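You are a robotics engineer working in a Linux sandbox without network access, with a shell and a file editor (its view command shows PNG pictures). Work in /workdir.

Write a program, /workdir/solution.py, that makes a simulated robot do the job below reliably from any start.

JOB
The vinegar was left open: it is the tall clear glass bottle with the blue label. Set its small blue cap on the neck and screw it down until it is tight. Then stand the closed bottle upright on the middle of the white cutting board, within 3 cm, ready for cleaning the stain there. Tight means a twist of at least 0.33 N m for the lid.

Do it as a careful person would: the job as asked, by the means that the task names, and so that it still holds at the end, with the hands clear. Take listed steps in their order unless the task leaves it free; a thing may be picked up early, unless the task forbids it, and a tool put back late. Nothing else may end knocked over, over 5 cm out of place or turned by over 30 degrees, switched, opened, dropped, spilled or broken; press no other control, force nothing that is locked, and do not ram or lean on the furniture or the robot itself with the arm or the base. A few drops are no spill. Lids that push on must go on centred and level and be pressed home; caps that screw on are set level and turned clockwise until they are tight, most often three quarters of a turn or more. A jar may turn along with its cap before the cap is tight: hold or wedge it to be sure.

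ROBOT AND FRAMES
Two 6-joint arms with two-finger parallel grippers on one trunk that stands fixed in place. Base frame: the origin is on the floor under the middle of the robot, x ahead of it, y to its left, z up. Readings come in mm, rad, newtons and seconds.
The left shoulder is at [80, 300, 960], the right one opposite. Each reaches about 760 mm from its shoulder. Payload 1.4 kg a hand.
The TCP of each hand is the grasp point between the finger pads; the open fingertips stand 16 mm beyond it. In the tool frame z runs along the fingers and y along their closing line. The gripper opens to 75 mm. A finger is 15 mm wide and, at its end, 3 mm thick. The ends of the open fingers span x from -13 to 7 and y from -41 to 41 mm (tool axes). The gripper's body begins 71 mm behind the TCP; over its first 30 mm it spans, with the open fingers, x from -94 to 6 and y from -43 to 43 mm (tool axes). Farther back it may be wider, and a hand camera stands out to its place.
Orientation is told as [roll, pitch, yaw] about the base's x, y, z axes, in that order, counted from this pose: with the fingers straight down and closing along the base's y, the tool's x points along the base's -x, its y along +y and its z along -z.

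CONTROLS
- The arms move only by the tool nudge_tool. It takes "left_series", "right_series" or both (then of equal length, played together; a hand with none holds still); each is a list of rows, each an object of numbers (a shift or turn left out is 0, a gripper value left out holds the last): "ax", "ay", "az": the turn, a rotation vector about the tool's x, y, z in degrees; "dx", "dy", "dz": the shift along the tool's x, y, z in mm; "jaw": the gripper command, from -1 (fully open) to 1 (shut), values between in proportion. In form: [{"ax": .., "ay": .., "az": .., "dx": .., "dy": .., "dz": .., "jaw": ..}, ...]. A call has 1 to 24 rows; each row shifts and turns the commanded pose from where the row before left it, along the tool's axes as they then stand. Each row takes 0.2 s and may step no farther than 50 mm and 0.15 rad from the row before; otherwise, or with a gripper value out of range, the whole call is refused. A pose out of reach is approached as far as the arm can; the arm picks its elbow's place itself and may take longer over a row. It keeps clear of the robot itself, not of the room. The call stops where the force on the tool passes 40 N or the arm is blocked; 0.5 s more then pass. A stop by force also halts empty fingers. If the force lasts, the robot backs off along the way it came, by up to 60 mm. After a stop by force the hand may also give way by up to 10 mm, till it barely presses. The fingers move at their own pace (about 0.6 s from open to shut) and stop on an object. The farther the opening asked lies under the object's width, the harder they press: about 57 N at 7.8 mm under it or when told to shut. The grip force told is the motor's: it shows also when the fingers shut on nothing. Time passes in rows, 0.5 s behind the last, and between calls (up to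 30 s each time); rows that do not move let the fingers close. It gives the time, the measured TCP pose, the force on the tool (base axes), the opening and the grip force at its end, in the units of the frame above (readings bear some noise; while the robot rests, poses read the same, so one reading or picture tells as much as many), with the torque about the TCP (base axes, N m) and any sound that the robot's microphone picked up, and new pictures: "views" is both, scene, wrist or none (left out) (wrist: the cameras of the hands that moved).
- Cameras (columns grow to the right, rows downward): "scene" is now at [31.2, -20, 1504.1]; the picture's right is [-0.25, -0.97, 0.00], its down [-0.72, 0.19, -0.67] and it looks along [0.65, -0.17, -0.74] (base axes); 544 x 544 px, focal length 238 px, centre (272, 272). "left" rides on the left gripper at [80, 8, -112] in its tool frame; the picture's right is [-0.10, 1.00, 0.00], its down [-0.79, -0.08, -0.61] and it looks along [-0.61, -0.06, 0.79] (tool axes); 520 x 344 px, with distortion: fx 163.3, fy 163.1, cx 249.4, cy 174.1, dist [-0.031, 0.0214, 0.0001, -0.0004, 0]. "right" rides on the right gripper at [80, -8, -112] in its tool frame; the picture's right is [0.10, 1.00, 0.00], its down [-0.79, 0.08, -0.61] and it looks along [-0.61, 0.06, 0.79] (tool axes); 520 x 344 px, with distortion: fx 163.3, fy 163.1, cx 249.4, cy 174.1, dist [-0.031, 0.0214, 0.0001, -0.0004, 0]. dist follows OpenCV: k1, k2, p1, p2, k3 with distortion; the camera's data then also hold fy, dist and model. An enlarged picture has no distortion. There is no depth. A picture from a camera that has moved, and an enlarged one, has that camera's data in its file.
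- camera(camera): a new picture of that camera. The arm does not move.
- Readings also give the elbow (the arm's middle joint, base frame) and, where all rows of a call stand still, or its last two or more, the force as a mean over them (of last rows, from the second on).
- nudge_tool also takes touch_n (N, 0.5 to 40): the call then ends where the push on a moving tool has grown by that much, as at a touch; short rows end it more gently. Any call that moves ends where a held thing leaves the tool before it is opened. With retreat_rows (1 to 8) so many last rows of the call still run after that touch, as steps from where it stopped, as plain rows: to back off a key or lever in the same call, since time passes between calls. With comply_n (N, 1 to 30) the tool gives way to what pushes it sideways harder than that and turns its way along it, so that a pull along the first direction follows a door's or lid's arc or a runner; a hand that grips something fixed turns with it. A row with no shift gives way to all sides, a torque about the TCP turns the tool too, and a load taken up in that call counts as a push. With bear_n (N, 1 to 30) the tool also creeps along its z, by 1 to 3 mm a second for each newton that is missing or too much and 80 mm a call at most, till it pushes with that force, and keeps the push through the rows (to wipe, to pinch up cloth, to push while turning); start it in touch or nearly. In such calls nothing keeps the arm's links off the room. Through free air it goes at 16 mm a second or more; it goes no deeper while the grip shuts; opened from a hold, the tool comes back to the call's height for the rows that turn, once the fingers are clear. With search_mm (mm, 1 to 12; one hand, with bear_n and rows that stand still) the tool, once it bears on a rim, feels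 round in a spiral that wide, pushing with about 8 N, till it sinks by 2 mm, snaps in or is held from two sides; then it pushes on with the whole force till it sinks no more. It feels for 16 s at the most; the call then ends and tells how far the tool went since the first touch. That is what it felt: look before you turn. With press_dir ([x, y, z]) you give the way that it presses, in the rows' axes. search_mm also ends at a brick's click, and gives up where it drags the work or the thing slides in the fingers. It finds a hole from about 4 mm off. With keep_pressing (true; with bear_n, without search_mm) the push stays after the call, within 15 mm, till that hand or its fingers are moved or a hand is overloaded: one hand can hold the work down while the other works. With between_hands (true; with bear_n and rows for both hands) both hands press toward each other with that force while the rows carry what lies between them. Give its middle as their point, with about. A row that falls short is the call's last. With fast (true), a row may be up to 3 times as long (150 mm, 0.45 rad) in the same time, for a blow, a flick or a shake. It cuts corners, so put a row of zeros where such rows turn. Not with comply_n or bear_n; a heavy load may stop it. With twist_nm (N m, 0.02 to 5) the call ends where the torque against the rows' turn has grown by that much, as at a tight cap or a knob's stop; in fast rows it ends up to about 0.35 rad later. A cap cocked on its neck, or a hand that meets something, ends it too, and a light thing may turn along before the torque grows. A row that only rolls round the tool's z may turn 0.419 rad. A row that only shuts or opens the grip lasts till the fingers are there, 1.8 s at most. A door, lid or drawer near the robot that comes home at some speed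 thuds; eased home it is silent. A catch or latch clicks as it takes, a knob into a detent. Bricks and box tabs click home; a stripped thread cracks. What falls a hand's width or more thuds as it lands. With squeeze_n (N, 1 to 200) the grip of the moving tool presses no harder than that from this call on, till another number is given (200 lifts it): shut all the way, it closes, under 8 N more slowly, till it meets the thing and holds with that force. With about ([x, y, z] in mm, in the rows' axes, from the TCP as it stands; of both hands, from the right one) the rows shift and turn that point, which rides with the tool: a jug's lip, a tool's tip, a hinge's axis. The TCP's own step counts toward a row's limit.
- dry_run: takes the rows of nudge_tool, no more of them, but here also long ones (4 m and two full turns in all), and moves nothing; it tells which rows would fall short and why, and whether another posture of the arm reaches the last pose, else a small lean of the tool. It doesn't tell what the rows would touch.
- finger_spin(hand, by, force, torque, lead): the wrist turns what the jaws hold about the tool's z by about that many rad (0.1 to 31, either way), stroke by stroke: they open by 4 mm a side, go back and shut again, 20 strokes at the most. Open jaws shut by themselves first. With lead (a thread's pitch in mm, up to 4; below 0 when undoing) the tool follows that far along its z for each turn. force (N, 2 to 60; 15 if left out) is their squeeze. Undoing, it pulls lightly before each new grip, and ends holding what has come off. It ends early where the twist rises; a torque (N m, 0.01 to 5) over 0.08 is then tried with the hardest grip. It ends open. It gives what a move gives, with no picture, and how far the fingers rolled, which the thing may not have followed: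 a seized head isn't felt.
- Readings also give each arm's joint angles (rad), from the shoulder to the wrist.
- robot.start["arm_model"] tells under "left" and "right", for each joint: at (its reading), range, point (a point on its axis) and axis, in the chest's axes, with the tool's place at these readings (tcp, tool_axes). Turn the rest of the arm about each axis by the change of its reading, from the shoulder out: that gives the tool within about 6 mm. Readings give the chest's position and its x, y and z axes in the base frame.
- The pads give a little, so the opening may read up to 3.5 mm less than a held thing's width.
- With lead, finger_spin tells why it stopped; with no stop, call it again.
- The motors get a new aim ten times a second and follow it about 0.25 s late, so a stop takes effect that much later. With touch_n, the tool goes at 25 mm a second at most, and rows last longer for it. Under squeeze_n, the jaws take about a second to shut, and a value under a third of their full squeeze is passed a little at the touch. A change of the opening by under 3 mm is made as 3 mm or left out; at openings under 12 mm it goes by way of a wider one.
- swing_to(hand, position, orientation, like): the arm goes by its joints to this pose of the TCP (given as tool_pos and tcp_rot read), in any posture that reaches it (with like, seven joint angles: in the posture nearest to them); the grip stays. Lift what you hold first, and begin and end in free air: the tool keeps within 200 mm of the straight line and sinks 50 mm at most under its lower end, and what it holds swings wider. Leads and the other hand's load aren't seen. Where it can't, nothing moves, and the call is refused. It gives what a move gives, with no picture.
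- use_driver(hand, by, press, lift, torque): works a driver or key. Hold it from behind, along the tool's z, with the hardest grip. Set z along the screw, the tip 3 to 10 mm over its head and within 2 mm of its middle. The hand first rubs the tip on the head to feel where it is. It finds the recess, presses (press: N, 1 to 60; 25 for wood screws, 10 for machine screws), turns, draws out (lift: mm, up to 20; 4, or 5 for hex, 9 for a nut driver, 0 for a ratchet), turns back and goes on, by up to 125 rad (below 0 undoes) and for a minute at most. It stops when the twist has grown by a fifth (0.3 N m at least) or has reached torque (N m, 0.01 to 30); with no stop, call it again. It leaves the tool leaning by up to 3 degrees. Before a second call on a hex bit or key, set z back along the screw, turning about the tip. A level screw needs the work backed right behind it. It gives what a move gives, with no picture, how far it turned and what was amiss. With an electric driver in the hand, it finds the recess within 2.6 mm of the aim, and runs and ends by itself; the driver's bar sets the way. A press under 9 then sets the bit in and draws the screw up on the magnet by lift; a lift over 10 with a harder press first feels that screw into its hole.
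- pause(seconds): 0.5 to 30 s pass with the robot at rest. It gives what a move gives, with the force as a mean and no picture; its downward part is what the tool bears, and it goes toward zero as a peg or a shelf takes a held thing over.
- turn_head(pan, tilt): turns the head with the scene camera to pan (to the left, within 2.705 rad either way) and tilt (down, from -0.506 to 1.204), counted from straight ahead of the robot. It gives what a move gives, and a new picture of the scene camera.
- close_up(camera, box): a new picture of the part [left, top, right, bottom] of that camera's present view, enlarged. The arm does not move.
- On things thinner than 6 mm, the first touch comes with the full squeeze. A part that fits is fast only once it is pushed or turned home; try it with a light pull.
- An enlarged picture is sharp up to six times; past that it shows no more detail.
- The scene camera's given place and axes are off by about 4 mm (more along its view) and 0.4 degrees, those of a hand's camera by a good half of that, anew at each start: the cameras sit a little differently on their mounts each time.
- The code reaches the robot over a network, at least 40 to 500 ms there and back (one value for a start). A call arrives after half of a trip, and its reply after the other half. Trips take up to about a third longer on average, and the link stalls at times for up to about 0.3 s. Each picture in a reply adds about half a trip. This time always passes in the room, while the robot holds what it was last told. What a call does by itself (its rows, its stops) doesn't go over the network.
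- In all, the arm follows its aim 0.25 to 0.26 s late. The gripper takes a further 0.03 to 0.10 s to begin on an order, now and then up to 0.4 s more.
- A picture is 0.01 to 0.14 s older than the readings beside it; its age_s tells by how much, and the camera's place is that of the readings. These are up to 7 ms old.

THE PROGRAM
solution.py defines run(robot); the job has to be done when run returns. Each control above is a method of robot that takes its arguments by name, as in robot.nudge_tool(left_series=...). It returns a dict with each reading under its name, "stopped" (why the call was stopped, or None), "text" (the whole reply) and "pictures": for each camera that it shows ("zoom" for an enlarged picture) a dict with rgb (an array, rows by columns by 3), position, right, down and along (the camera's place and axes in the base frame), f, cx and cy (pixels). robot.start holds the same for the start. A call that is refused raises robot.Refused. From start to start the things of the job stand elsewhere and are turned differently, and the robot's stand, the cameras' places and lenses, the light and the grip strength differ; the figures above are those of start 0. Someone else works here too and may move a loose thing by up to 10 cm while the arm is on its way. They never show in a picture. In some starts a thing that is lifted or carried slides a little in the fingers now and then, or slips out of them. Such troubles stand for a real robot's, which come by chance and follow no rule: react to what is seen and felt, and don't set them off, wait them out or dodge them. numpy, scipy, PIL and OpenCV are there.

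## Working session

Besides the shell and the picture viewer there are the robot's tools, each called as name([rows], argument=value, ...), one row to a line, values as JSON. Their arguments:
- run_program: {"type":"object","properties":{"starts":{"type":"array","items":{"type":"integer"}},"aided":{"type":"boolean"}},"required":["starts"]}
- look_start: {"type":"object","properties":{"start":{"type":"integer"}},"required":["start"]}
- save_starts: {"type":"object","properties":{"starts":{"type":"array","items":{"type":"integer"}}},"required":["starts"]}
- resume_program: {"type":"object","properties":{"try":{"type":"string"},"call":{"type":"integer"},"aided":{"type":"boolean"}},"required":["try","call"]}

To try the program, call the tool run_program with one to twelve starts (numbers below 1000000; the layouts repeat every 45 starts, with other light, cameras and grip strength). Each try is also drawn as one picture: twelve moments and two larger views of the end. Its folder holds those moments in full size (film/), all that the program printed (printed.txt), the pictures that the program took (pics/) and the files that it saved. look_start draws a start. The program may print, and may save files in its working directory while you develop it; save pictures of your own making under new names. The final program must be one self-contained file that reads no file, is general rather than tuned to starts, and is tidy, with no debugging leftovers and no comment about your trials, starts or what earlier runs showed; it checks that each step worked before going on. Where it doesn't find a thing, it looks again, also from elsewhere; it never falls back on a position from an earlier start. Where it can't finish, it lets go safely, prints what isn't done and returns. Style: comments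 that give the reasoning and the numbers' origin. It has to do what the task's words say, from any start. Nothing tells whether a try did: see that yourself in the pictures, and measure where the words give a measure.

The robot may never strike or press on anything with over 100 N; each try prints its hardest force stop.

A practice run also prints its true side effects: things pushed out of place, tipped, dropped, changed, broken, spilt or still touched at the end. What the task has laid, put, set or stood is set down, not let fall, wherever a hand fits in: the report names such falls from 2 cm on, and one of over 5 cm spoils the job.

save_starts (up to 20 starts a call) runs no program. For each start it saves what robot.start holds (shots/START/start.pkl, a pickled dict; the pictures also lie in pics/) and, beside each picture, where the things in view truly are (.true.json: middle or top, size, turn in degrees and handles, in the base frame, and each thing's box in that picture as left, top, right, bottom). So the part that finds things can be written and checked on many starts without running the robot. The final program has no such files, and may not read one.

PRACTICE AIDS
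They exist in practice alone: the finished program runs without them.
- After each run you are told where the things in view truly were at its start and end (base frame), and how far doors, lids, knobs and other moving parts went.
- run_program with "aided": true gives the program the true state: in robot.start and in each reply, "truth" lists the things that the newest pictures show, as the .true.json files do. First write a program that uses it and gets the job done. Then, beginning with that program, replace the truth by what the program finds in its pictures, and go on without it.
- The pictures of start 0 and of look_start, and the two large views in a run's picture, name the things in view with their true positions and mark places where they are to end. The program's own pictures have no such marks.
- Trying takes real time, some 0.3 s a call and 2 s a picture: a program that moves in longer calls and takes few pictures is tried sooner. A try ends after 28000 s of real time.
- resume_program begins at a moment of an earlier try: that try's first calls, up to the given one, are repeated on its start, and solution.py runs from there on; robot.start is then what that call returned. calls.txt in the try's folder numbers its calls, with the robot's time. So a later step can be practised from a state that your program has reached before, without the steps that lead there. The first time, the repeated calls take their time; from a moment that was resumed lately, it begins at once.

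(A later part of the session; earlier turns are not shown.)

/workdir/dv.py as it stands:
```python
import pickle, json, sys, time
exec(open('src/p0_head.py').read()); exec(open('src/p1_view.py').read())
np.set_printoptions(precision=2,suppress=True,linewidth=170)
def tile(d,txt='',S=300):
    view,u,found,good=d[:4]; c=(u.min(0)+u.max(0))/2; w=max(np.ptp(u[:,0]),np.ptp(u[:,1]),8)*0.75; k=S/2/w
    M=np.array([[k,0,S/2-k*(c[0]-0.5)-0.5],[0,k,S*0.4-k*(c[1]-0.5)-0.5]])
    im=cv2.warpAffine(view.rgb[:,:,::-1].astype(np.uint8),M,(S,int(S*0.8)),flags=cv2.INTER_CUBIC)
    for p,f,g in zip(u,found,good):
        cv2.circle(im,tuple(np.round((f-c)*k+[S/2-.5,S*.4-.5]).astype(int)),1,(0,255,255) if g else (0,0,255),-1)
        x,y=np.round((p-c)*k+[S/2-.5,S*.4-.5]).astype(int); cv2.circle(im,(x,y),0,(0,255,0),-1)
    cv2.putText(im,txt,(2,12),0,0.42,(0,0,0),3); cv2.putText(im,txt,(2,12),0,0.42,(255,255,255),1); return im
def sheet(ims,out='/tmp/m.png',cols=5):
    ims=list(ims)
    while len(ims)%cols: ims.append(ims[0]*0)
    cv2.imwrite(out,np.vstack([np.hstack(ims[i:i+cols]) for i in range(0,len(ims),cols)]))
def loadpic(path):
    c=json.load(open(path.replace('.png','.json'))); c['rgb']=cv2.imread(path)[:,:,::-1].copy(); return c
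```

```bash
cd /workdir; cat src/p2_arm.py src/p3_scene.py
```

```text
def straight_edges(view):
    """The picture's straight edges, less the gripper's own"""
    rgb = 255 * (cv2.GaussianBlur(view.rgb, (0, 0), 0.6) / 255) ** 0.7
    finder = cv2.createLineSegmentDetector(cv2.LSD_REFINE_STD, 0.8, 0.6, 1.0)
    found = [np.zeros((0, 4))]
    for image in (rgb.mean(2), 128 + 3 * cv2.GaussianBlur(rgb[..., 0] - rgb[..., 1], (0, 0), 0.8)):
        lines = finder.detect(np.clip(image, 0, 255).astype(np.uint8))[0]
        if lines is not None:
            found.append(lines.reshape(-1, 4) + 0.5)
    lines = np.vstack(found)
    length = np.linalg.norm(lines[:, 2:] - lines[:, :2], axis=1)
    x, y = (((lines[:, :2] + lines[:, 2:]) / 2 - view.centre) / view.f).T
    own = (y > -0.2) & (np.abs(x) < np.interp(y, [-0.2, 0.25, 0.5, 0.75, 1.2], [0.36, 0.78, 0.78, 0.6, 0.45]))
    keep = (length > 15) & ~own
    a, b = view.rays(lines[keep, :2]), view.rays(lines[keep, 2:])
    return unit(np.cross(a, b)), unit(a + b), length[keep]


def attitude_error(view, span):
    normal, middle, length = straight_edges(view)
    noise = 0.003 + 0.3 / length

    def misses(R):
        across = np.sqrt(np.maximum(1 - (middle @ np.swapaxes(R, -1, -2)) ** 2, 0.05))
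        return normal @ np.swapaxes(R, -1, -2) / across, across

    steps = np.radians(np.arange(-span, span + 0.1))
    trials = turn(np.stack(np.meshgrid(steps, steps, steps), -1).reshape(-1, 3))
    nearest = np.abs(misses(trials)[0]).min(2)
    R = trials[(np.exp(-0.5 * (nearest / np.hypot(noise, 0.012)) ** 2) @ length).argmax()]
    each = np.arange(len(length))
    for i in range(12):
        miss, across = misses(R)
        axis = np.abs(miss).argmin(1)
        miss, sd = miss[each, axis], np.hypot(noise, 0.012 * 0.6 ** i)
        weight = 1 / (sd * (1 + (miss / sd) ** 2 / 2)) ** 2
        J = np.cross(normal, R[axis]) / across[each, axis, None]
        info = (J.T * weight) @ J + 100 * np.eye(3)
        R = R @ turn(-np.linalg.solve(info, (J.T * weight) @ miss))
    return rotvec(R), np.linalg.inv(info)


def grip_axes(heading, lean):
    return turn(np.radians(heading) * UP) @ turn([0, -np.radians(lean), 0]) @ FINGERS_DOWN


def ahead(heading):
    return np.array([np.cos(np.radians(heading)), np.sin(np.radians(heading)), 0])


class Chain:
    """An arm's six joints, from robot.start["arm_model"]; `offset` is what the joints lie off their readings."""

    def __init__(self, start, side):
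        model, axes, chest = start["arm_model"][side], np.array(start["chest axes"], float), start["chest position"]
        self.used = np.linalg.norm(model["axis"], axis=1) > 0.5
        self.rest = np.array(model["at"])[self.used]
        self.low, self.high = np.array(model["range"])[self.used].T
        self.points = np.array(model["point"])[self.used] @ axes + chest
        self.axes = unit(np.array(model["axis"])[self.used] @ axes)
        self.tcp = np.array(model["tcp"]) @ axes + chest
        self.tool = Rotation.from_matrix((np.array(model["tool_axes"]) @ axes).T).as_matrix()
        self.offset = np.zeros(6)

    def forward(self, q):
        R, t, points, axes = np.eye(3), np.zeros(3), [], []
        for point, axis, step in zip(self.points, self.axes, turn(self.axes * (q + self.offset - self.rest)[:, None])):
            points.append(R @ point + t)
            axes.append(R @ axis)
            R, t = R @ step, t + R @ (point - step @ point)
        p = R @ self.tcp + t
        return p, R @ self.tool, np.vstack([np.cross(axes, p - np.array(points)).T, np.array(axes).T])

    def inverse(self, p, R, q):
        weight = np.array([1, 1, 1, 200, 200, 200.0])
        for _ in range(40):
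            p1, R1, J = self.forward(q)
            miss = np.r_[p - p1, rotvec(R @ R1.T)] * weight
            if np.linalg.norm(miss) < 0.02:
                break
            J = J * weight[:, None]
            dq = np.linalg.solve(J.T @ J + 25 * np.eye(6), J.T @ miss)
            J = J * ~((q <= self.floor) & (dq < 0) | (q >= self.high) & (dq > 0))
            dq = np.linalg.solve(J.T @ J + 25 * np.eye(6), J.T @ miss)
            q = np.clip(q + dq * min(1, 0.3 / np.abs(dq).max()), self.floor, self.high)
        return q, np.linalg.norm(miss)

    @property
    def floor(self):
        return np.maximum(self.low, [-9, -9, ELBOW_STRAIGHT, -9, -9, -9])


ELBOW_STRAIGHT = 0.32
FRICTION = np.array([3.6, 12, 9, 7.5, 4.5, 5]) * 1e-3
LOAD_FRICTION = np.array([0.1, 0.2, 0.14, 0.03, 0.03, 0.03])
STIFFNESS = np.array([80, 80, 80, 10, 10, 10]) * 1e3


def wrench(down=0.0, twist=0.0):
    return np.array([0, 0, -down, 0, 0, 1000 * twist])


class Setback(Exception):
    """A step did not work"""


class Link:
    def __init__(self, robot):
        self.robot, self.reading = robot, dict(robot.start)
        self.calls = 0  # DBG

    def call(self, name, **arguments):
        try:
            reply = getattr(self.robot, name)(**arguments)
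        except self.robot.Refused as refusal:
            raise Setback(f"{name} was refused: {refusal}") from None
        self.reading.update(reply)
        self.calls += 1  # DBG
        return reply

    def enlarge(self, camera, view, points):
        pixels = view.project(points)
        half = view.size / 2 * np.clip((np.ptp(pixels, axis=0) / view.size).max(), 1 / 6, 1)
        middle = np.clip((pixels.min(0) + pixels.max(0)) / 2, half, view.size - half)
        box = [int(round(v)) for v in np.r_[middle - half, middle + half]]
        return self.call("close_up", camera=camera, box=box)["pictures"]["zoom"]


class Arm:
    def __init__(self, link, side):
        self.link, self.side = link, side
        self.as_read, self.actual = Chain(link.reading, side), Chain(link.reading, side)
        self.sights = []
        self.aim = self.read_pose()
        self.load = 0.0
        self.shift = np.zeros(3)
        self.camera_shift = np.zeros(3)

    def read(self, name):
        return self.link.reading[f"{self.side}_{name}"]

    def read_pose(self):
        R = Rotation.from_euler("xyz", self.read("tcp_rot")).as_matrix() @ FINGERS_DOWN
        return np.array(self.read("tool_pos"), float), R

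    def joints(self):
        return self.as_read.inverse(*self.read_pose(), np.array(self.read("joint angles"))[self.as_read.used])[0]

    def pose(self):
        p, R, _ = self.actual.forward(self.joints())
        return p + self.shift, R

    def bearing(self, point):
        d = point - self.actual.points[0]
        return np.degrees(np.arctan2(d[1], d[0]))

    def distance(self, points):
        return np.linalg.norm((points - self.actual.points[0])[..., :2], axis=-1)

    def reaches(self, p, R, margin=0.06):
        q, miss = self.actual.inverse(p - self.shift, R, self.actual.rest)
        return miss < 1 and (q > self.actual.floor + margin).all() and (q < self.actual.high - margin).all()

    def view(self, pic):
        (p0, R0), (p, R) = self.read_pose(), self.pose()
        return View(pic, R @ R0.T, p - R @ R0.T @ p0 + R @ self.camera_shift)

    def look(self):
        self.wide = self.link.call("camera", camera=self.side)["pictures"][self.side]
        return self.view(self.wide)

    def enlarge(self, points):
        return self.view(self.link.enlarge(self.side, self.view(self.wide), points))

    def calibrate(self, span=3):
        error, cov = attitude_error(self.look(), span)
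        J = self.actual.forward(self.joints())[2][3:]
        self.sights.append((J, error + J @ self.actual.offset, np.linalg.inv(cov + np.radians(0.3) ** 2 * np.eye(3))))
        trust = np.ones(len(self.sights))
        for _ in range(8):
            A, b = np.diag(np.radians([0.7, 0.7, 0.7, 3, 3, 3]) ** -2.0), np.zeros(6)
            for w, (J, seen, info) in zip(trust, self.sights):
                A, b = A + w * J.T @ info @ J, b + w * J.T @ info @ seen
            offset = np.linalg.solve(A, b)
            trust = [1 / (1 + (np.linalg.norm(seen - J @ offset) / 0.015) ** 2) for J, seen, _ in self.sights]
        self.actual.offset = offset
        log('cal', self.side, np.degrees(error), np.degrees(offset))  # DBG

    def commands(self, poses, push):
        q = self.joints()
        anchor, way, commands = q.copy(), np.zeros(6), []
        for (p, R), extra in zip(poses, np.broadcast_to(push, (len(poses), 6))):
            q, miss = self.actual.inverse(p - self.shift, R, q)
            if miss > 12:
                raise Setback(f"the {self.side} hand cannot reach {p.round()}")
            moved = np.abs(q - anchor) > 0.0012
            way[moved], anchor[moved] = np.sign(q - anchor)[moved], q[moved]
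            give = self.actual.forward(q)[2].T @ (extra + wrench(down=-self.load)) / STIFFNESS
            lead = give + way * (FRICTION + LOAD_FRICTION * np.abs(give))
            commands.append(np.clip(q + lead, self.as_read.floor, self.as_read.high))
        self.miss = miss; self.rec = dict(side=self.side, q0=self.joints(), goal=q, way=way, n=len(poses), push=np.abs(push).max(), load=self.load, cmd=commands[-1], call=self.link.calls + 1, o=self.read('opening'))  # DBG
        return commands

    def send(self, name, **arguments):
        stopped = self.link.call(name, **arguments)["stopped"]
        if stopped:
            self.aim = self.read_pose()
            log('STOP', self.link.reading['text'])  # DBG
            raise Setback(f"the {self.side} hand was stopped: {stopped}")

    def follow(self, poses, push=np.zeros(6), opening=None):
        rows, aim = [], self.aim
        for command in self.commands(poses, push):
            (p0, R0), (p1, R1, _) = aim, self.as_read.forward(command)
            w = rotvec(R0.T @ R1)
            n = int(max(np.linalg.norm(p1 - p0) / 48, np.linalg.norm(w) / 0.145)) + 1
            for k in range(n):
                step = np.r_[(R0 @ turn(w * k / n)).T @ (p1 - p0), np.degrees(w)] / n
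                rows.append(dict(zip(("dx", "dy", "dz", "ax", "ay", "az"), map(float, step))))
            aim = p1, R1
        if opening is not None:
            rows[0]["jaw"] = jaw_for(opening)
        for i in range(0, len(rows), 24):
            self.send("nudge_tool", **{self.side + "_series": rows[i:i + 24]})
        self.aim = aim
        movelog(self, *poses[-1], self.miss)  # DBG

    def heave(self, p, R):
        command, like = self.commands([(p, R)], np.zeros(6))[0], np.zeros(7)
        like[self.as_read.used] = command
        p1, R1, _ = self.as_read.forward(command)
        orientation = Rotation.from_matrix(R1 @ FINGERS_DOWN).as_euler("xyz")
        self.send("swing_to", hand=self.side, position=p1.tolist(), orientation=orientation.tolist(), like=like.tolist())
        self.aim = p1, R1
        movelog(self, p, R, self.miss)  # DBG
        return self.pose()[0] - p

    def line(self, p, R, step=35):
        p0, R0 = self.pose()
        w = rotvec(R0.T @ R)
        n = int(1.5 * max(np.linalg.norm(p - p0) / step, np.linalg.norm(w) / (step * 0.003), 3)) + 1
        f = np.arange(1, n + 1) / n
        return [(p0 + (p - p0) * s, R0 @ turn(w * s)) for s in f * f * (3 - 2 * f)]

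    def move(self, p, R, step=35, **options):
        self.follow(self.line(p, R, step), **options)
        return self.pose()[0] - p

    def bear(self, sag):
        J = self.actual.forward(self.joints())[2][2]
        self.load += sag / (J * J / STIFFNESS).sum()

    def place(self, p, R, within=1.5, height=3.0, **options):
        for _ in range(4):
            miss = self.move(p, R, **options)
            if np.linalg.norm(miss[:2]) < within and abs(miss[2]) < height:
                break
            self.bear(-0.3 * np.clip(miss[2], -10, 10))
        return miss

    def grip(self, force):
        r = self.link.call("nudge_tool", **{self.side + "_series": [{"jaw": 1}]}, squeeze_n=force)
        log('grip', self.side, self.read('opening'), self.read('gripper_force'), self.pose()[0].round(1), sounds(r))  # DBG
        return self.read("opening")

    def open(self, width=75):
        r = self.link.call("nudge_tool", **{self.side + "_series": [{"jaw": jaw_for(width)}]})
        log('open', self.side, self.read('opening'), self.pose()[0].round(1), sounds(r))  # DBG


def jaw_for(width):
    return float(1 - width / 37.5)

COUNTER = 850.0
SLAB = 30.0
RING_Z = 216.0
BOARD = np.array([300.0, 190.0, 11.0])


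def level_grid(low, high, z, step):
    x, y = np.meshgrid(np.arange(low[0], high[0], step), np.arange(low[1], high[1], step), indexing="ij")
    return np.stack([x, y, np.full_like(x, z)], -1)


def brightness(view, points):
    return np.sqrt(sample(cv2.GaussianBlur(view.rgb.mean(2), (0, 0), 0.7), view.project(points)) / 255)


def find_edge(view):
    grid = level_grid((380, -450), (680, 350), COUNTER - SLAB, 2.0)
    light = brightness(view, grid)
    return float(grid[3 + np.median(light[:-6] - light[6:], axis=1).argmax(), 0, 0])


def find_board(view, low, high):
    step = 3.0
    centre = (np.array(low) + high) / 2
    reach = np.linalg.norm(np.subtract(high, low)) / 2
    best = (0, None, None)
    half = np.round((BOARD[1::-1] + [8, 3]) / 2 / step).astype(int)
    for angle in np.radians(np.arange(-90, 90, 2.0)):
        R = turn(angle * UP)
        grid = level_grid((-reach, -reach), (reach, reach), COUNTER + BOARD[2] / 2, step) @ R.T + np.r_[centre, 0]
        light = brightness(view, grid).astype(np.float32)
        score = 1.0
        for axis in (0, 1):
            along = cv2.blur(light, (2 * half[1] - 8, 1) if axis == 0 else (1, 2 * half[0] - 8))
            rise = np.roll(along, -1, axis) + np.roll(along, -2, axis) - np.roll(along, 1, axis) - np.roll(along, 2, axis)
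            score = score * np.maximum(np.roll(rise, half[axis], axis) / 2, 0) * np.maximum(-np.roll(rise, -half[axis], axis) / 2, 0)
        i = np.unravel_index(score.argmax(), score.shape)
        if score[i] ** 0.25 > best[0]:
            best = (float(score[i] ** 0.25), grid[i][:2], angle)
    log('  board score %.2f' % best[0])  # DBG
    return best[1:] if best[0] > 0.25 else None


def bottle_outline(view, rings):
    """how strongly the picture changes across the outline of a bottle under each ring"""
    gy, gx = np.gradient(cv2.GaussianBlur(np.sqrt(view.rgb.mean(2) / 255), (0, 0), 1.5 * view.px_per_mm(rings.mean(0))))
    norm = np.hypot(gx, gy) + 0.006
    profile = [(33, -195), (33, -85), (16, -25)]
    r, h = [np.interp(np.linspace(0, 2, 21), [0, 1, 2], v) for v in zip(*profile)]
    edges = [[(a, s * np.pi / 2, b) for a, b in zip(r, h)] for s in (1, -1)] + [arc(32, -213, -60, 60, 8)]
    return np.mean([np.abs(sample(gx / norm, u) * n[..., 0] + sample(gy / norm, u) * n[..., 1]).mean(1) for u, n in zip(*trace(view, edges, rings))], 0)


def sightings(view, shape, low, high, z, count=4):
    grid = level_grid(low, high, z, 1.5).reshape(-1, 3)
    front = grid + 13 * unit((view.eye - grid) * [1, 1, 0])
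    grid = grid[sample(blueness(cv2.GaussianBlur(view.rgb, (0, 0), 0.8)), view.project(front)) > 0.3]
    if not len(grid):
        return []
    score = search(view, shape, grid, 1.5)
    found = []
    while len(found) < count and score.max() > 0.1:
        best = grid[score.argmax()]
        found.append((float(score.max()), best))
        score[np.linalg.norm(grid - best, axis=1) < 25] = 0
    return found


def solid_blue(view, centre):
    spots = view.project(centre) + view.px_per_mm(centre) * (level_grid((-9, -9), (10, 10), 0, 3)[..., :2])
    return (sample(blueness(cv2.GaussianBlur(view.rgb, (0, 0), 0.8)), spots) > 0.4).mean()


def find_cap(view, low, high):
    found = [(score * solid_blue(view, c), c) for score, c in sightings(view, cap_edges, low, high, COUNTER + CAP_Z)]
    log('  cap scores', [round(f[0], 2) for f in found])  # DBG
    score, centre = max(found, key=lambda f: f[0], default=(0, None))
    return centre if score > 0.55 else None


def find_bottle(view, low, high):
    found = [(score, c, False) for score, c in sightings(view, ring_edges, low, high, COUNTER + RING_Z)]
    found += [(score * solid_blue(view, c) * 1.2, c - 12 * UP, True) for score, c in sightings(view, screwed_cap_edges, low, high, COUNTER + RING_Z + 12)]
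    found = [(score * bottle_outline(view, c[None])[0], c, capped) for score, c, capped in found]
    log('  bottle scores', [round(f[0], 2) for f in found])  # DBG
    score, ring, capped = max(found, key=lambda f: f[0], default=(0, None, False))
    return (ring, capped) if score > 0.35 else (None, False)


def on_ray(view, point, rise):
    return point + (view.eye - point) * rise / (view.eye[2] - point[2])
```

```bash
cd /workdir; cat src/p4_job.py
```

```text
CAP_Z = 9.0
ON_RIM, ON_THREAD, HOME_GAP = 26.5, 14.5, 11.3
TURN_LEAN, STEEP_LEAN, BODY_LEAN, NECK_LEAN = 65, 45, 70, 93
BODY_Z, NECK_Z = 88.0, 197.0
CAP_OPENING = 52
BOTTLE_WEIGHT = 7.0
HAND = np.array([(x, y, z) for x in (6, -44, -94) for y in (-43, 0, 43) for z in (-71, -101)]
                + [(x, s * y, z) for s in (1, -1) for x, y, z in ((0, 30, 16), (0, 40, -25), (-45, 42, -30), (-44, 62, -70))], float)
CAMERA = np.array([80.0, 0, -112])


def box_corners(low, high):
    return np.array(np.meshgrid(*zip(low, high)), float).reshape(3, -1).T


def measure(arm, shape, near, spread, axis=UP, tilt=0.0):
    view = arm.enlarge(box_corners(near - spread - 18, near + spread + 18))
    grain = max(0.8, spread / 16)
    centres = frustum(view, near, spread, spread, grain)
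    score = search(view, shape, centres, grain, axis, 0.15)
    D = []  # DBG
    centre, axis, parts = refine(view, shape, centres[score.argmax()], axis, tilt, dbg=D)
    FITS.append(('%d %s %.2f' % (arm.link.calls, shape.__name__[:-6], score.max()), *D[0], shape.__name__, near, spread, axis, tilt))  # DBG
    log('  fit', len(FITS) - 1, shape.__name__[:-6], centre, centre - near, np.degrees(axis[:2]), '%.2f' % score.max(), parts)  # DBG
    if score.max() < 0.5 or parts.mean() < 0.7 or parts.min() < 0.3:
        raise Setback(f"the {arm.side} hand's camera does not show the {shape.__name__[:-6].replace('_', ' ')} where it should be")
    return centre, axis


def cap_grip(cap, heading, lean):
    drop = 16 * np.cos(np.radians(lean)) + 7 * np.sin(np.radians(lean))
    return cap + (drop + 2 - CAP_Z) * UP - 2 * ahead(heading), grip_axes(heading, lean)


class Job:
    def __init__(self, robot):
        self.link = Link(robot)
        self.left, self.right = Arm(self.link, "left"), Arm(self.link, "right")
        self.tight = False
        self.lifted = None
        self.edge = self.board = self.ring = self.cap = None

    # ---- looking

    def rest(self, arm):
        p, R = ([320.0, 400, 980], grip_axes(10, 35)) if arm is self.left else ([270.0, -500, 980], grip_axes(-10, 35))
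        arm.move(np.array(p), R, opening=75)

    def begin(self):
        for arm, side in ((self.left, 1), (self.right, -1)):
            arm.calibrate(9)
            arm.move(np.array([360.0, 300 * side, 970]), grip_axes(0, 15))
            arm.place(np.array([400.0, 240 * side, 1020]), grip_axes(-20 * side, 70), 5, 5)
            arm.calibrate()
            self.rest(arm)
            arm.calibrate()

    def scene_views(self, pan, tilt):
        wide = View(self.link.call("turn_head", pan=pan, tilt=tilt)["pictures"]["scene"])
        self.edge = find_edge(wide)
        for y0, y1 in ((-110, 380), (-600, 120)):
            low, high = (self.edge - 20, y0), (self.edge + 340, y1)
            view = View(self.link.enlarge("scene", wide, box_corners((*low, COUNTER), (*high, COUNTER + 250))))
            yield view, low, high

    def hand_views(self, arm, y, heading):
        arm.move(np.array([self.edge - 80, y, COUNTER + 330]), grip_axes(heading, 35))
        arm.look()
        low, high = (self.edge - 20, y - 350), (self.edge + 340, y + 200)
        view = arm.enlarge(box_corners((*low, COUNTER), (*high, COUNTER)))
        self.rest(arm)
        yield view, low, high

    def survey(self):
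        self.board = self.ring = self.cap = None
        self.capped = False
        for views in (self.scene_views(-0.05, 0.75), self.scene_views(-0.2, 0.9),
                      self.hand_views(self.left, 330, -30), self.hand_views(self.right, -100, 10)):
            for view, low, high in views:
                SCENES.append((self.link.calls, view))  # DBG
                if self.board is None and low[1] < -400:
                    self.board = find_board(view, low, high)
                if self.ring is None:
                    self.ring, self.capped = find_bottle(view, low, high)
                if self.cap is None:
                    self.cap = find_cap(view, low, high)
                if self.board is not None and self.ring is not None and (self.capped or self.cap is not None):
                    if self.off_board(self.ring) < 0:
                        self.ring = on_ray(view, self.ring, BOARD[2])
                    log('SURVEY edge', self.edge, 'board', self.board, 'ring', self.ring, 'capped', self.capped, 'cap', self.cap)  # DBG
                    tr(self.link, 'survey')  # DBG
                    return
        missing = "board" if self.board is None else "bottle" if self.ring is None else "cap"
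        raise Setback(f"the {missing} is not to be seen")

    # ---- planning

    def off_board(self, points):
        centre, angle = self.board
        local = np.abs((points[..., :2] - centre) @ turn(angle * UP)[:2, :2]) - BOARD[1::-1] / 2
        return np.linalg.norm(np.maximum(local, 0), axis=-1) + np.minimum(local.max(-1), 0)

    def room(self, p, R, ring):
        points = p + np.vstack([HAND, CAMERA]) @ R.T
        radius = np.interp(points[:, 2] - ring[2], [-85, -20], [33, 16])
        radius[-1] += 18
        return (np.linalg.norm(points[:, :2] - ring[:2], axis=1) - radius).min()

    def cap_heading(self, ring, lean):
        options = []
        for heading in range(-45, 50, 5):
            p, R = cap_grip(self.cap, heading, lean)
            camera = p + R @ CAMERA
            floor = COUNTER + BOARD[2] * (self.off_board(camera) < 20)
            room = min(self.room(p + d * (UP - 0.4 * ahead(heading)), R, ring) for d in (0, 40, 80, 120))
            room = min(room - 8, np.hypot(max(self.edge - camera[0], 0), max(camera[2] - floor, 0)) - 18)
            if room > 6:
                options.append((min(room, 30) - 0.1 * abs(heading - self.left.bearing(self.cap)), heading))
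        return next((h for _, h in sorted(options, reverse=True) if self.left.reaches(*cap_grip(self.cap, h, lean))), None)

    def strain(self, spots):
        return np.maximum(self.left.distance(spots) - 612, self.right.distance(spots) - 692)

    def work_spots(self):
        spots = level_grid((self.edge + 56, -60), (self.edge + 200, 220), COUNTER + RING_Z, 8).reshape(-1, 3)
        spots = spots[(self.strain(spots) < -6) & (self.off_board(spots) > 48)]
        cost = np.maximum(self.strain(spots), -35) - 0.3 * np.minimum(spots[:, 0] - self.edge, 90)
        return spots[np.argsort(cost + 0.05 * np.linalg.norm(spots - self.ring, axis=1))]

    def passes_cap(self, spot):
        if self.capped:
            return False
        path = np.linspace(self.ring, spot, 20)[:, :2] - self.cap[:2]
        gaps = np.linalg.norm(path, axis=1)
        return gaps.min() < min(70, gaps[0]) or gaps[-1] < 75

    def next_step(self):
        if self.tight and self.capped:
            return self.deliver
        self.tight = False
        spots = list(self.work_spots()[::3])
        if self.strain(self.ring) < 0 and self.off_board(self.ring) > 25:
            spots.insert(0, self.ring)
        for spot in spots:
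            if not self.passes_cap(spot) and (self.capped or self.cap_heading(spot, TURN_LEAN) is not None):
                return self.close if spot is self.ring else lambda: self.fetch(spot)
        if not self.capped and self.cap_heading(self.ring, STEEP_LEAN) is not None:
            return self.park_cap
        spots = [s for s in self.work_spots() if self.capped or np.linalg.norm((s - self.cap)[:2]) > 110]
        if not spots:
            raise Setback("there is no free place for the bottle within reach of both hands")
        return lambda: self.fetch(spots[0])

    # ---- the bottle

    def sight_bottle(self, arm, spread):
        shape, near = (screwed_cap_edges, self.ring + 12 * UP) if self.capped else (ring_edges, self.ring)
        arm.shift += near - measure(arm, shape, near, spread)[0]

    def take_bottle(self, arm, heading, lean, height, width):
        R, u = grip_axes(heading, lean), ahead(heading)
        p = self.ring + (height - RING_Z) * UP
        look = p + max(138 - height, 0) * UP
        arm.move(look - 135 * u, R, opening=75)
        arm.calibrate()
        self.sight_bottle(arm, 28)
        arm.place(look - 80 * u, R)
        arm.look()
        self.sight_bottle(arm, 10)
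        arm.place(p - 58 * u, R)
        miss = arm.move(p + 2 * u, R, step=12)
        if np.linalg.norm(miss) > 14:
            raise Setback("the hand did not get round the bottle")
        if not width - 8 < arm.grip(60) < width + 8:
            raise Setback("the bottle is not between the fingers")
        arm.move(*arm.pose())
        tr(self.link, 'took bottle')  # DBG

    def carry(self, arm, shift, rise, swing):
        p, R = arm.pose()
        self.lifted = arm, arm.load
        arm.load += 0.85 * BOTTLE_WEIGHT

        def fly(point, axes, tolerance):
            for _ in range(8):
                sag = -arm.heave(point, axes)[2]
                arm.bear(0.6 * np.clip(sag, -15, 15))
                if abs(sag) < tolerance:
                    return
            raise Setback("the bottle does not follow the hand")

        fly(p + 15 * UP, R, 5)
        fly(p + rise * UP, R, 5)
        tr(self.link, 'lifted')  # DBG
        steps = int(np.linalg.norm(shift[:2]) / 35) + 1
        for s in np.arange(1, steps + 1) / steps:
            axes = turn(np.radians(s * swing) * UP) @ R
            fly(p + s * shift * [1, 1, 0] + rise * UP, axes, 7)
        tr(self.link, 'carried')  # DBG
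        for height in np.linspace(rise - shift[2], -4, 4)[1:]:
            arm.heave(p + shift + height * UP, axes)
        tr(self.link, 'lowered')  # DBG
        self.set_down(axes)

    def set_down(self, R):
        (arm, empty), self.lifted = self.lifted, None
        p = arm.pose()[0]
        for arm.load in np.linspace(arm.load, empty, 5)[1:]:
            arm.heave(p - 2 * UP, R)
        arm.move(*arm.pose())
        tr(self.link, 'set down')  # DBG

    def withdraw(self, arm):
        arm.open()
        p, R = arm.pose()
        back = -unit(R[:, 2] * [1, 1, 0])
        arm.move(p + 70 * back + 8 * UP, R, step=15)
        arm.move(p + 140 * back + max(COUNTER + 140 - p[2], 8) * UP, R)
        self.rest(arm)

    def fetch(self, spot):
        ck(self, 'fetch %s' % spot)  # DBG
        arm = min((self.left, self.right), key=lambda a: a.distance(self.ring) + 30 * (a is self.right))
        heading = arm.bearing(self.ring)
        if not arm.reaches(self.ring + (NECK_Z - RING_Z) * UP - 15 * ahead(heading), grip_axes(heading, NECK_LEAN), 0):
            raise Setback("the bottle is out of reach")
        self.take_bottle(arm, heading, NECK_LEAN, NECK_Z, 29)
        over = self.passes_cap(spot) or self.off_board(np.linspace(self.ring, spot, 20)).min() < 40
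        self.carry(arm, spot - self.ring, 40 if over else 22, arm.bearing(spot) - heading)
        self.withdraw(arm)

    def deliver(self):
        ck(self, 'deliver')  # DBG
        goal = np.r_[self.board[0], COUNTER + BOARD[2] + RING_Z]
        heading = self.right.bearing(self.ring) + 10
        if not self.right.reaches(self.ring + (BODY_Z - RING_Z) * UP, grip_axes(heading, BODY_LEAN)):
            return self.fetch(self.work_spots()[0])
        self.take_bottle(self.right, heading, BODY_LEAN, BODY_Z, 64)
        self.carry(self.right, goal - self.ring, goal[2] - self.ring[2] + 24, self.right.bearing(goal) + 10 - heading)
        self.withdraw(self.right)

    # ---- the cap

    def pick_cap(self, lean):
        arm, heading = self.left, self.cap_heading(self.ring, lean)
        (p, R), u = cap_grip(self.cap, heading, lean), ahead(heading)
        arm.move(p - 130 * u + 110 * UP, R, opening=CAP_OPENING)
        arm.calibrate()
        arm.move(p - 40 * u + 95 * UP, R)
        arm.look()
        arm.shift += self.cap - measure(arm, cap_edges, self.cap, 28)[0]
        arm.place(p - 5 * u + 35 * UP, R)
        arm.look()
        arm.shift += self.cap - measure(arm, cap_edges, self.cap, 8)[0]
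        arm.place(p + 20 * UP, R)
        if np.linalg.norm(arm.move(p, R, step=8)) > 7:
            raise Setback("the hand did not get down to the cap")
        if not 27 < arm.grip(32) < 34:
            raise Setback("the cap is not between the fingers")
        p1, R1 = arm.pose()
        self.held, self.held_axis = R1.T @ (self.cap - p1) * [1, 0, 1], R1.T @ UP
        self.cap_in_hand = True
        arm.move(p + 30 * UP - 5 * u, R, step=15)
        if arm.read("opening") < 27:
            raise Setback("the cap slipped out")
        tr(self.link, 'picked')  # DBG
        return heading

    def sight_held_cap(self):
        arm = self.left
        arm.look()
        p, R = arm.pose()
        centre, axis = measure(arm, cap_edges, p + R @ self.held, 6, R @ self.held_axis, 0.09)
        self.held, self.held_axis = R.T @ (centre - p), R.T @ axis
        arm.camera_shift[1] -= self.held[1]
        self.held[1] = 0
        log('  held', self.held, 'cam', arm.camera_shift)  # DBG

    def cap_pose(self, centre, heading, lean):
        R = grip_axes(heading, lean)
        R = turn(np.cross(grip_axes(heading, self.lean) @ self.held_axis, UP)) @ R
        return centre - R @ self.held, R

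    def put_cap(self, place):
        arm = self.left
        heading = arm.bearing(place)
        arm.move(*self.cap_pose(place + 25 * UP, heading, self.lean), step=25)
        arm.move(*self.cap_pose(place, heading, self.lean), step=8)
        arm.move(*arm.pose(), push=wrench(down=1.2))
        arm.move(*arm.pose())
        arm.open(CAP_OPENING)
        self.cap_in_hand = False
        p, R = arm.pose()
        arm.move(p + 50 * UP - 10 * ahead(heading), R, step=15)

    def parking_place(self):
        return np.array([self.edge + 85, max(self.ring[1] + 130, 270), COUNTER + CAP_Z])

    def park_cap(self):
        ck(self, 'park')  # DBG
        self.lean = STEEP_LEAN
        self.pick_cap(STEEP_LEAN)
        self.put_cap(self.parking_place())
        self.rest(self.left)

    def sight_gap(self, look=True):
        ring = measure(self.left, ring_edges, self.ring, 7)[0]
        p, R = self.left.pose()
        return p + R @ self.held - ring

    def seat_cap(self, heading):
        arm, u = self.left, ahead(heading)

        def at(forward, height, tilt):
            return self.cap_pose(self.ring + forward * u + height * UP, heading, TURN_LEAN + tilt)

        p, R = arm.pose()
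        arm.move(np.r_[(p - 45 * unit(R[:, 2] * [1, 1, 0]))[:2], self.ring[2] + 50], R)
        arm.move(*at(-15, 52, 8))
        arm.calibrate()
        self.sight_bottle(arm, 16)
        for _ in range(4):
            arm.place(*at(-4, ON_RIM + 10, 8))
            self.sight_held_cap()
            self.sight_bottle(arm, 6)
            arm.place(*at(-4, ON_RIM + 8, 8), within=1.2)
            tr(self.link, 'above')  # DBG
            heights = np.linspace(ON_RIM + 6, ON_RIM - 2, 6)
            arm.follow([at(-4, z, 8) for z in heights], push=[wrench(down=d) for d in np.linspace(0, 1, 6)])
            arm.follow([at(*row) for row in np.linspace((-3.5, ON_RIM - 2, 8), (3.5, ON_RIM - 4, 8), 10)], push=wrench(down=1.5))
            arm.follow([at(*row) for row in np.linspace((3.5, ON_RIM - 4, 8), (0, ON_THREAD + 1, 0), 10)], push=wrench(down=2))
            self.sight_held_cap()
            gap = self.sight_gap()
            tilt = np.degrees(np.linalg.norm((arm.pose()[1] @ self.held_axis)[:2]))
            log('  seated?', gap, tilt)  # DBG
            tr(self.link, 'seated')  # DBG
            if gap[2] < ON_THREAD + 3 and tilt < 4:
                self.cap_in_hand = False
                return
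            p, R = arm.pose()
            arm.move(p + (ON_RIM + 12 - gap[2]) * UP, R, step=8)
        raise Setback("the cap does not go over the neck")

    def regrip(self, centre, heading):
        arm = self.left
        self.held, self.held_axis = [(grip_axes(0, TURN_LEAN).T @ v) for v in ([1.0, 0, -4], UP)]
        for _ in range(2):
            arm.look()
            centre = measure(arm, screwed_cap_edges, centre, 8)[0]
            p, R = self.cap_pose(centre, heading, TURN_LEAN)
            if np.linalg.norm(arm.pose()[0] - p) > 2.5:
                arm.place(p, R, 2, 2.5)
            break
        if not 27 < arm.grip(32) < 34:
            raise Setback("the cap is not between the fingers")
        p, R = arm.pose()
        self.held = R.T @ (centre - p) * [1, 0, 1]

    def twist(self):
        return (self.left.read("torque")[2] - self.right.read("torque")[2]) / 2

    def stroke(self, heading, last):
        arm, hold = self.left, self.right.pose()
        p, R = arm.pose()
        centre, twist, most, steps = p + R @ self.held, 0.0, 0.0, 0
        while heading > last and most < 0.6 and steps < 9:
            snug = most > 0.22
            if snug:
                if not steps:
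                    arm.grip(50)
                steps += 1
                self.right.follow([hold], push=wrench(2, twist))
            headings = [heading - 2.5] if snug else np.linspace(heading, max(heading - 10, last), 5)[1:]
            arm.follow([self.cap_pose(centre, h, TURN_LEAN) for h in headings], push=wrench(2.5, -twist * snug))
            heading, twist = headings[-1], self.twist()
            most = max(most, twist)
            p, R = arm.pose()
            centre[:2] += (0.2 if snug else 0.6) * (p + R @ self.held - centre)[:2]
            log('  twist %.0f %.2f' % (heading, twist))  # DBG
        if steps:
            for share in (0.5, 0):
                arm.follow([self.cap_pose(centre, heading + 2 * (1 - share), TURN_LEAN)], push=wrench(0, -twist * share))
                self.right.follow([hold], push=wrench(0, twist * share))
        arm.move(*arm.pose())
        arm.open(48)
        tr(self.link, 'stroke')  # DBG
        return centre, heading, most >= 0.6 or steps == 9 and most > 0.45

    def close(self):
        ck(self, 'close')  # DBG
        left, right = self.left, self.right
        body = self.ring + (BODY_Z - RING_Z) * UP
        holds = [h for h in range(80, 45, -5) if right.reaches(body + 5 * ahead(h), grip_axes(h, BODY_LEAN), 0.12)]
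        if not holds:
            raise Setback("the right hand cannot hold the bottle there")
        self.take_bottle(right, holds[0], BODY_LEAN, BODY_Z, 64)
        self.lean = TURN_LEAN
        if not self.capped:
            self.pick_cap(TURN_LEAN)
        span = [h for h in range(-70, holds[0] - 64, 5) if left.reaches(self.ring + 24 * UP, grip_axes(h, TURN_LEAN))]
        if len(span) < 6:
            raise Setback("the left hand cannot turn the cap there")
        first, last = span[-1], max(span[0], span[-1] - 70)
        log('  span', holds[0], first, last)  # DBG
        if self.capped:
            heading = first
            centre = self.ring + 13 * UP
            left.move(centre - 120 * ahead(first) + 30 * UP, grip_axes(first, TURN_LEAN), opening=48)
            left.move(centre - 45 * ahead(first) + 10 * UP, grip_axes(first, TURN_LEAN))
            left.calibrate()
            self.sight_bottle(left, 28)
            left.place(centre + 4 * UP, grip_axes(first, TURN_LEAN), step=12)
            self.regrip(centre, first)
        else:
            heading = min(first, holds[0] - 88)
            self.seat_cap(heading)
        ck(self, 'seated')  # DBG
        for _ in range(18):
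            centre, heading, tight = self.stroke(heading, last)
            if tight:
                break
            left.follow([self.cap_pose(centre, h, TURN_LEAN) for h in np.linspace(heading, first, 13)[1:]])
            heading = first
            self.regrip(centre, heading)
        else:
            raise Setback("the cap turns without getting tight")
        left.look()
        cap, axis = measure(left, cap_edges, centre, 8, tilt=0.09)
        gap = cap - measure(left, ring_edges, cap - HOME_GAP * UP, 3)[0]
        log('  closed?', gap, np.degrees(axis[:2]))  # DBG
        self.tight = True
        self.withdraw(left)
        self.withdraw(right)

    # ---- the whole

    def let_go(self):
        if self.lifted:
            self.set_down(self.lifted[0].pose()[1])
        if getattr(self, 'cap_in_hand', False) and self.left.read("opening") > 20:
            self.put_cap(self.parking_place())
        self.cap_in_hand = False
        for arm in (self.left, self.right):
            if arm.pose()[0][0] > 400:
                self.withdraw(arm)
            else:
                self.rest(arm)

    def done(self):
        return self.tight and self.capped and np.linalg.norm(self.ring[:2] - self.board[0]) < 16

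    def work(self):
        setbacks = []
        for _ in range(20):
            try:
                self.survey()
                if self.done():
                    print("Done")
                    return
                self.next_step()()
            except Setback as setback:
                log('SETBACK', setback)  # DBG
                tr(self.link, 'setback')  # DBG
                ck(self, 'setback')  # DBG
                setbacks.append(str(setback))
                self.let_go()
                if len(setbacks) > 3:
                    break
        print("Not done:", setbacks)


def run(robot):
    try:  # DBG
        job = Job(robot)
        job.begin()
        job.work()
    finally:  # DBG
        dump()  # DBG
```

```bash
cd /workdir; ls runs | tail -20; cat lg.sh ev.sh fits.py; ./ev.sh 029 | cut -c1-220
```

```text
020_start2
021_start2
022_start2
023_start2
024_start2
025_start2
026_start2
027_start2
028_start0
028_start24
028_start31
028_start34
029_start1
029_start24
029_start3
029_start34
029_start5
029_start7
029_start8
029_start9
#!/bin/bash
# compact log
cut -c1-${W:-200} runs/$1/log.txt | grep -v -E "^(left_|right_|chest|head|right j|left j|stops|  (cap|bottle|board) score)" | sed "s/('pla.*//"
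#!/bin/bash
# events only
for d in "$@"; do for f in runs/$d*/; do echo "=== $f"; grep -E "^(SURVEY|SETBACK|== CK|  seated|  closed|  span|stopped)|TRUE (survey|setback)|MISS|thud|crack|click" $f/log.txt | cut -c1-${W:-190} | sed "s/('pla.*//; s/np.float64//; s/array//"; done; done
from dv import *
def loadfits(run):
    out=[]
    for t,vd,*r in pickle.load(open(f'runs/{run}/fits.pkl','rb')):
        v=View.__new__(View); v.__dict__=dict(vd,rgb=vd['rgb'].astype(np.float32)); out.append((t,v,*r))
    return out
if __name__=='__main__':
    F=loadfits(sys.argv[1]); sel=range(len(F)) if len(sys.argv)<3 else eval(sys.argv[2])
    sheet([tile(F[i][1:],f'{i} '+F[i][0]) for i in sel if i<len(F)],cols=5)
=== runs/029_start1/
SURVEY edge 460.0 board (([ 591.69, -197.68]), (-0.20943951023931956)) ring [ 545.    32.5 1066. ] capped False cap [569. 181. 859.]
   TRUE survey ('con', [546.0, 32.0, 966.0], -79.0, 0) ('lid', [570.0, 180.0, 859.0], -90.0, 0)
== CK close call 16
  span 80 15 -55
SETBACK the left hand's camera does not show the cap where it should be
   TRUE setback ('con', [545.0, 32.0, 967.0], -80.0, 0) ('lid', [541.0, 28.0, 1099.0], -98.0, 8) 
== CK setback call 52
SETBACK the left hand cannot reach [ 375.  336. 1162.]
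   TRUE setback ('con', [538.0, 67.0, 882.0], -15.0, 90) ('lid', [543.0, 266.0, 859.0], -93.0, 0)
== CK setback call 73
SETBACK the left hand cannot reach [ 375.  336. 1163.]
   TRUE setback ('con', [538.0, 67.0, 882.0], -15.0, 90) ('lid', [543.0, 266.0, 859.0], -93.0, 0)
== CK setback call 82
SETBACK the left hand cannot reach [ 378.  332. 1174.]
   TRUE setback ('con', [538.0, 67.0, 882.0], -15.0, 90) ('lid', [543.0, 266.0, 859.0], -93.0, 0)
== CK setback call 91
=== runs/029_start24/
SURVEY edge 564.0 board (([ 713.3 , -299.89]), (-0.06981317007977318)) ring [ 751.    56.5 1066. ] capped False cap [674.5 127.  859. ]
   TRUE survey ('con', [749.0, 60.0, 966.0], 68.0, 0)
== CK park call 16
SURVEY edge 564.0 board (([ 713.3 , -299.89]), (-0.06981317007977318)) ring [ 751.    56.5 1066. ] capped False cap [650.5 269.5 859. ]
   TRUE survey ('con', [749.0, 60.0, 966.0], 68.0, 0) ('lid', [645.0, 273.0, 859.0], -83.0, 0)
== CK fetch [ 620.   84. 1066.] call 40
SURVEY edge 564.0 board (([ 713.3 , -299.89]), (-0.06981317007977318)) ring [ 622.   85. 1066.] capped False cap [650.5 269.5 859. ]
   TRUE survey ('con', [620.0, 88.0, 966.0], 65.0, 0) ('lid', [645.0, 273.0, 859.0], -83.0, 0)
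== CK close call 81
  span 75 10 -60
  seated? [ 1.27 -0.14 14.6 ] 0.37503323039624054
== CK seated call 129
  closed? [ 0.78 -0.02 11.33] [ 1.24 -0.07]
SURVEY edge 564.0 board (([ 713.3 , -299.89]), (-0.06981317007977318)) ring [ 623.5   85.  1066. ] capped True cap None
   TRUE survey ('con', [620.0, 89.0, 966.0], 63.0, 0)
== CK deliver call 219
SURVEY edge 564.0 board (([ 713.3 , -299.89]), (-0.06981317007977318)) ring [ 717.29 -297.09 1077.  ] capped True cap None
   TRUE survey ('con', [717.0, -294.0, 977.0], 25.0, 0)
=== runs/029_start3/
SURVEY edge 560.0 board (([ 677.69, -207.26]), (-0.3839724354387525)) ring [ 718.5   47.5 1066. ] capped False cap [670.5 230.5 859. ]
   TRUE survey ('con', [718.0, 47.0, 966.0], -41.0, 0) ('lid', [670.0, 230.0, 859.0], -90.0, 0)
== CK fetch [ 616.   84. 1066.] call 16
SURVEY edge 560.0 board (([ 677.69, -207.26]), (-0.3839724354387525)) ring [ 613.5   77.5 1066. ] capped False cap [670.5 230.5 859. ]
   TRUE survey ('con', [614.0, 77.0, 966.0], -37.0, 0) ('lid', [670.0, 230.0, 859.0], -90.0, 0)
== CK close call 59
69 78s r [602.  77. 898.] h76 l68 e [-12.3  -2.  -40.4] a [-0.8  3.8 -0.4] ld -0.1 Fz -3.7 Tz 0.05 o 75.1 MISS 7 
SETBACK the hand did not get round the bottle
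   TRUE setback ('con', [613.0, 87.0, 966.0], -61.0, 0) ('lid', [670.0, 230.0, 859.0], -90.0, 0) 
== CK setback call 70
stopped in row 5 (right hand): the arm was blocked; the commanded pose is now the measured one
=== runs/029_start34/
SURVEY edge 462.0 board (([ 578.45, -237.79]), (-0.4886921905584123)) ring [ 554.5  113.5 1066. ] capped False cap [572.5 182.5 859. ]
   TRUE survey ('con', [552.0, 111.0, 966.0], 12.0, 0) ('lid', [570.0, 180.0, 859.0], -90.0, 0) 
== CK fetch [ 574.   92. 1066.] call 16
SURVEY edge 462.0 board (([ 578.45, -237.79]), (-0.4886921905584123)) ring [ 571.    89.5 1066. ] capped False cap [572.5 182.5 859. ]
   TRUE survey ('con', [568.0, 87.0, 966.0], 13.0, 0) ('lid', [570.0, 180.0, 859.0], -90.0, 0) 
== CK close call 51
  span 80 15 -55
  seated? [ 1.68  0.63 14.71] 0.8317690584917111
== CK seated call 95
  closed? [ 0.52  0.35 11.4 ] [1.3  0.78]
SURVEY edge 462.0 board (([ 578.45, -237.79]), (-0.4886921905584123)) ring [ 572.5   89.5 1066. ] capped True cap None
   TRUE survey ('con', [569.0, 88.0, 966.0], 11.0, 0) ('lid', [569.0, 88.0, 1078.0], -8.0, 0) 
== CK deliver call 180
SURVEY edge 462.0 board (([ 578.45, -237.79]), (-0.4886921905584123)) ring [ 578.31 -235.64 1077.  ] capped True cap None
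   TRUE survey ('con', [575.0, -235.0, 977.0], -20.0, 0) 
=== runs/029_start5/
SURVEY edge 562.0 board (([ 686.59, -170.41]), (-0.10471975511965978)) ring [ 665.   70. 1066.] capped False cap [671.  179.5 859. ]
   TRUE survey ('con', [666.0, 70.0, 966.0], -1.0, 0) ('lid', [670.0, 180.0, 859.0], -90.0, 0)
== CK park call 16
SURVEY edge 562.0 board (([ 686.59, -170.41]), (-0.10471975511965978)) ring [ 665.   70. 1066.] capped False cap [645.5 268.  859. ]
   TRUE survey ('con', [666.0, 70.0, 966.0], -1.0, 0) ('lid', [645.0, 268.0, 859.0], -73.0, 0)
== CK fetch [ 618.   84. 1066.] call 40
stopped (left hand): the held thing left the tool; the commanded pose is now the measured one
SETBACK the left hand was stopped: stopped (left hand): the held thing left the tool; the commanded pose is now the measured one
   TRUE setback ('con', [647.0, 82.0, 966.0], -3.0, 0) ('lid', [645.0, 268.0, 859.0], -73.0, 0) 
== CK setback call 61
SURVEY edge 562.0 board (([ 686.59, -170.41]), (-0.10471975511965978)) ring [ 647.   82. 1066.] capped False cap [645.5 268.  859. ]
   TRUE survey ('con', [647.0, 82.0, 966.0], -3.0, 0) ('lid', [645.0, 268.0, 859.0], -73.0, 0)
== CK fetch [ 618.   84. 1066.] call 76
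stopped (left hand): the held thing left the tool; the commanded pose is now the measured one
SETBACK the left hand was stopped: stopped (left hand): the held thing left the tool; the commanded pose is now the measured one
   TRUE setback ('con', [619.0, 79.0, 966.0], -3.0, 0) ('lid', [645.0, 268.0, 859.0], -73.0, 0) 
== CK setback call 95
SURVEY edge 562.0 board (([ 686.59, -170.41]), (-0.10471975511965978)) ring [ 618.5   79.  1066. ] capped False cap [645.5 268.  859. ]
   TRUE survey ('con', [619.0, 79.0, 966.0], -3.0, 0) ('lid', [645.0, 268.0, 859.0], -73.0, 0)
== CK close call 110
  span 75 10 -60
  seated? [ 2.21 -0.   14.76] 0.6259517206766922
== CK seated call 154
  closed? [ 0.36  0.36 11.42] [1.23 0.61]
SURVEY edge 562.0 board (([ 686.59, -170.41]), (-0.10471975511965978)) ring [ 621.5   79.  1066. ] capped True cap None
   TRUE survey ('con', [620.0, 79.0, 966.0], -3.0, 0) ('lid', [620.0, 79.0, 1077.0], 9.0, 0)
== CK deliver call 237
SURVEY edge 562.0 board (([ 686.59, -170.41]), (-0.10471975511965978)) ring [ 691.93 -172.73 1077.  ] capped True cap None
   TRUE survey ('con', [688.0, -171.0, 977.0], -26.0, 0)
=== runs/029_start7/
SURVEY edge 508.0 board (([ 640.51, -183.49]), (0.0)) ring [ 672.5   25.  1066. ] capped False cap [618.5 175.  859. ]
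   TRUE survey ('con', [675.0, 30.0, 966.0], 140.0, 0) ('lid', [620.0, 180.0, 859.0], -90.0, 0)
== CK fetch [ 596.   84. 1066.] call 16
SURVEY edge 508.0 board (([ 640.51, -183.49]), (0.0)) ring [ 599.   82. 1066.] capped False cap [618.5 175.  859. ]
   TRUE survey ('con', [601.0, 87.0, 966.0], 143.0, 0) ('lid', [620.0, 180.0, 859.0], -90.0, 0)
== CK close call 57
65 92s r [593.  86. 945.] h80 l71 e [-6.4  2.4  6.6] a [ 1.1 -0.7 -0.2] ld 0.0 Fz 1.8 Tz 0.01 o 75.1 MISS 5 
  span 80 15 -55
  seated? [ 0.54 -0.65 25.88] 1.004866362813911
SETBACK the left hand's camera does not show the cap where it should be
   TRUE setback ('con', [589.0, 83.0, 967.0], 127.0, 0) ('lid', [582.0, 85.0, 1099.0], -88.0, 7) 
== CK setback call 104
SETBACK the left hand cannot reach [ 428.  330. 1180.]
   TRUE setback ('con', [591.0, 124.0, 882.0], 167.0, 90) ('lid', [583.0, 271.0, 859.0], -83.0, 0)
== CK setback call 125
SETBACK the left hand cannot reach [ 428.  330. 1180.]
   TRUE setback ('con', [591.0, 124.0, 882.0], 167.0, 90) ('lid', [583.0, 271.0, 859.0], -83.0, 0)
== CK setback call 134
SETBACK the left hand cannot reach [ 428.  330. 1180.]
   TRUE setback ('con', [591.0, 124.0, 882.0], 167.0, 90) ('lid', [583.0, 271.0, 859.0], -83.0, 0)
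== CK setback call 143
=== runs/029_start8/
SURVEY edge 516.0 board (([ 615.3 , -249.07]), (-0.20943951023931956)) ring [ 704.5  137.5 1066. ] capped False cap [629.5 191.5 859. ]
   TRUE survey ('con', [692.0, 127.0, 966.0], -19.0, 0) ('lid', [620.0, 180.0, 859.0], -90.0, 0) 
== CK park call 16
SURVEY edge 516.0 board (([ 615.3 , -249.07]), (-0.20943951023931956)) ring [ 704.5  137.5 1066. ] capped False cap [599.5 268.  859. ]
   TRUE survey ('con', [692.0, 127.0, 966.0], -19.0, 0) ('lid', [592.0, 256.0, 859.0], -84.0, 0) 
== CK fetch [ 596.   84. 1066.] call 40
SURVEY edge 516.0 board (([ 615.3 , -249.07]), (-0.20943951023931956)) ring [ 593.5   82.  1066. ] capped False cap [599.5 268.  859. ]
   TRUE survey ('con', [585.0, 74.0, 966.0], -34.0, 0) ('lid', [592.0, 256.0, 859.0], -84.0, 0) 
== CK close call 79
  span 80 15 -55
SETBACK the left hand's camera does not show the cap where it should be
   TRUE setback ('con', [585.0, 74.0, 966.0], -34.0, 0) ('lid', [581.0, 72.0, 1097.0], -87.0, 8) 
== CK setback call 112
stopped in row 15 (right hand): the force on the tool passed its limit at 40 N (the readings are from after the stop); the commanded pose is now the measured one
=== runs/029_start9/
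SURVEY edge 516.0 board (([ 664.83, -196.77]), (0.17453292519943295)) ring [ 697.    98.5 1066. ] capped False cap [619.  185.5 859. ]
   TRUE survey ('con', [699.0, 90.0, 966.0], -79.0, 0) ('lid', [620.0, 180.0, 859.0], -90.0, 0)
== CK fetch [ 596.   84. 1066.] call 16
SURVEY edge 516.0 board (([ 664.83, -196.77]), (0.17453292519943295)) ring [ 598.   79. 1066.] capped False cap [619.  185.5 859. ]
   TRUE survey ('con', [600.0, 73.0, 966.0], -94.0, 0) ('lid', [620.0, 180.0, 859.0], -90.0, 0)
== CK close call 56
  span 80 15 -55
  seated? [ 2.91  1.01 14.87] 0.3762314573147888
== CK seated call 101
  closed? [ 0.84  0.03 11.85] [0.46 0.23]
SURVEY edge 516.0 board (([ 664.83, -196.77]), (0.17453292519943295)) ring [ 599.5   80.5 1066. ] capped True cap None
   TRUE survey ('con', [601.0, 73.0, 966.0], -94.0, 0) ('lid', [601.0, 73.0, 1078.0], 1.0, 0)
== CK deliver call 192
SURVEY edge 516.0 board (([ 664.83, -196.77]), (0.17453292519943295)) ring [ 669.   -194.68 1077.  ] capped True cap None
   TRUE survey ('con', [667.0, -204.0, 977.0], -118.0, 0)
```

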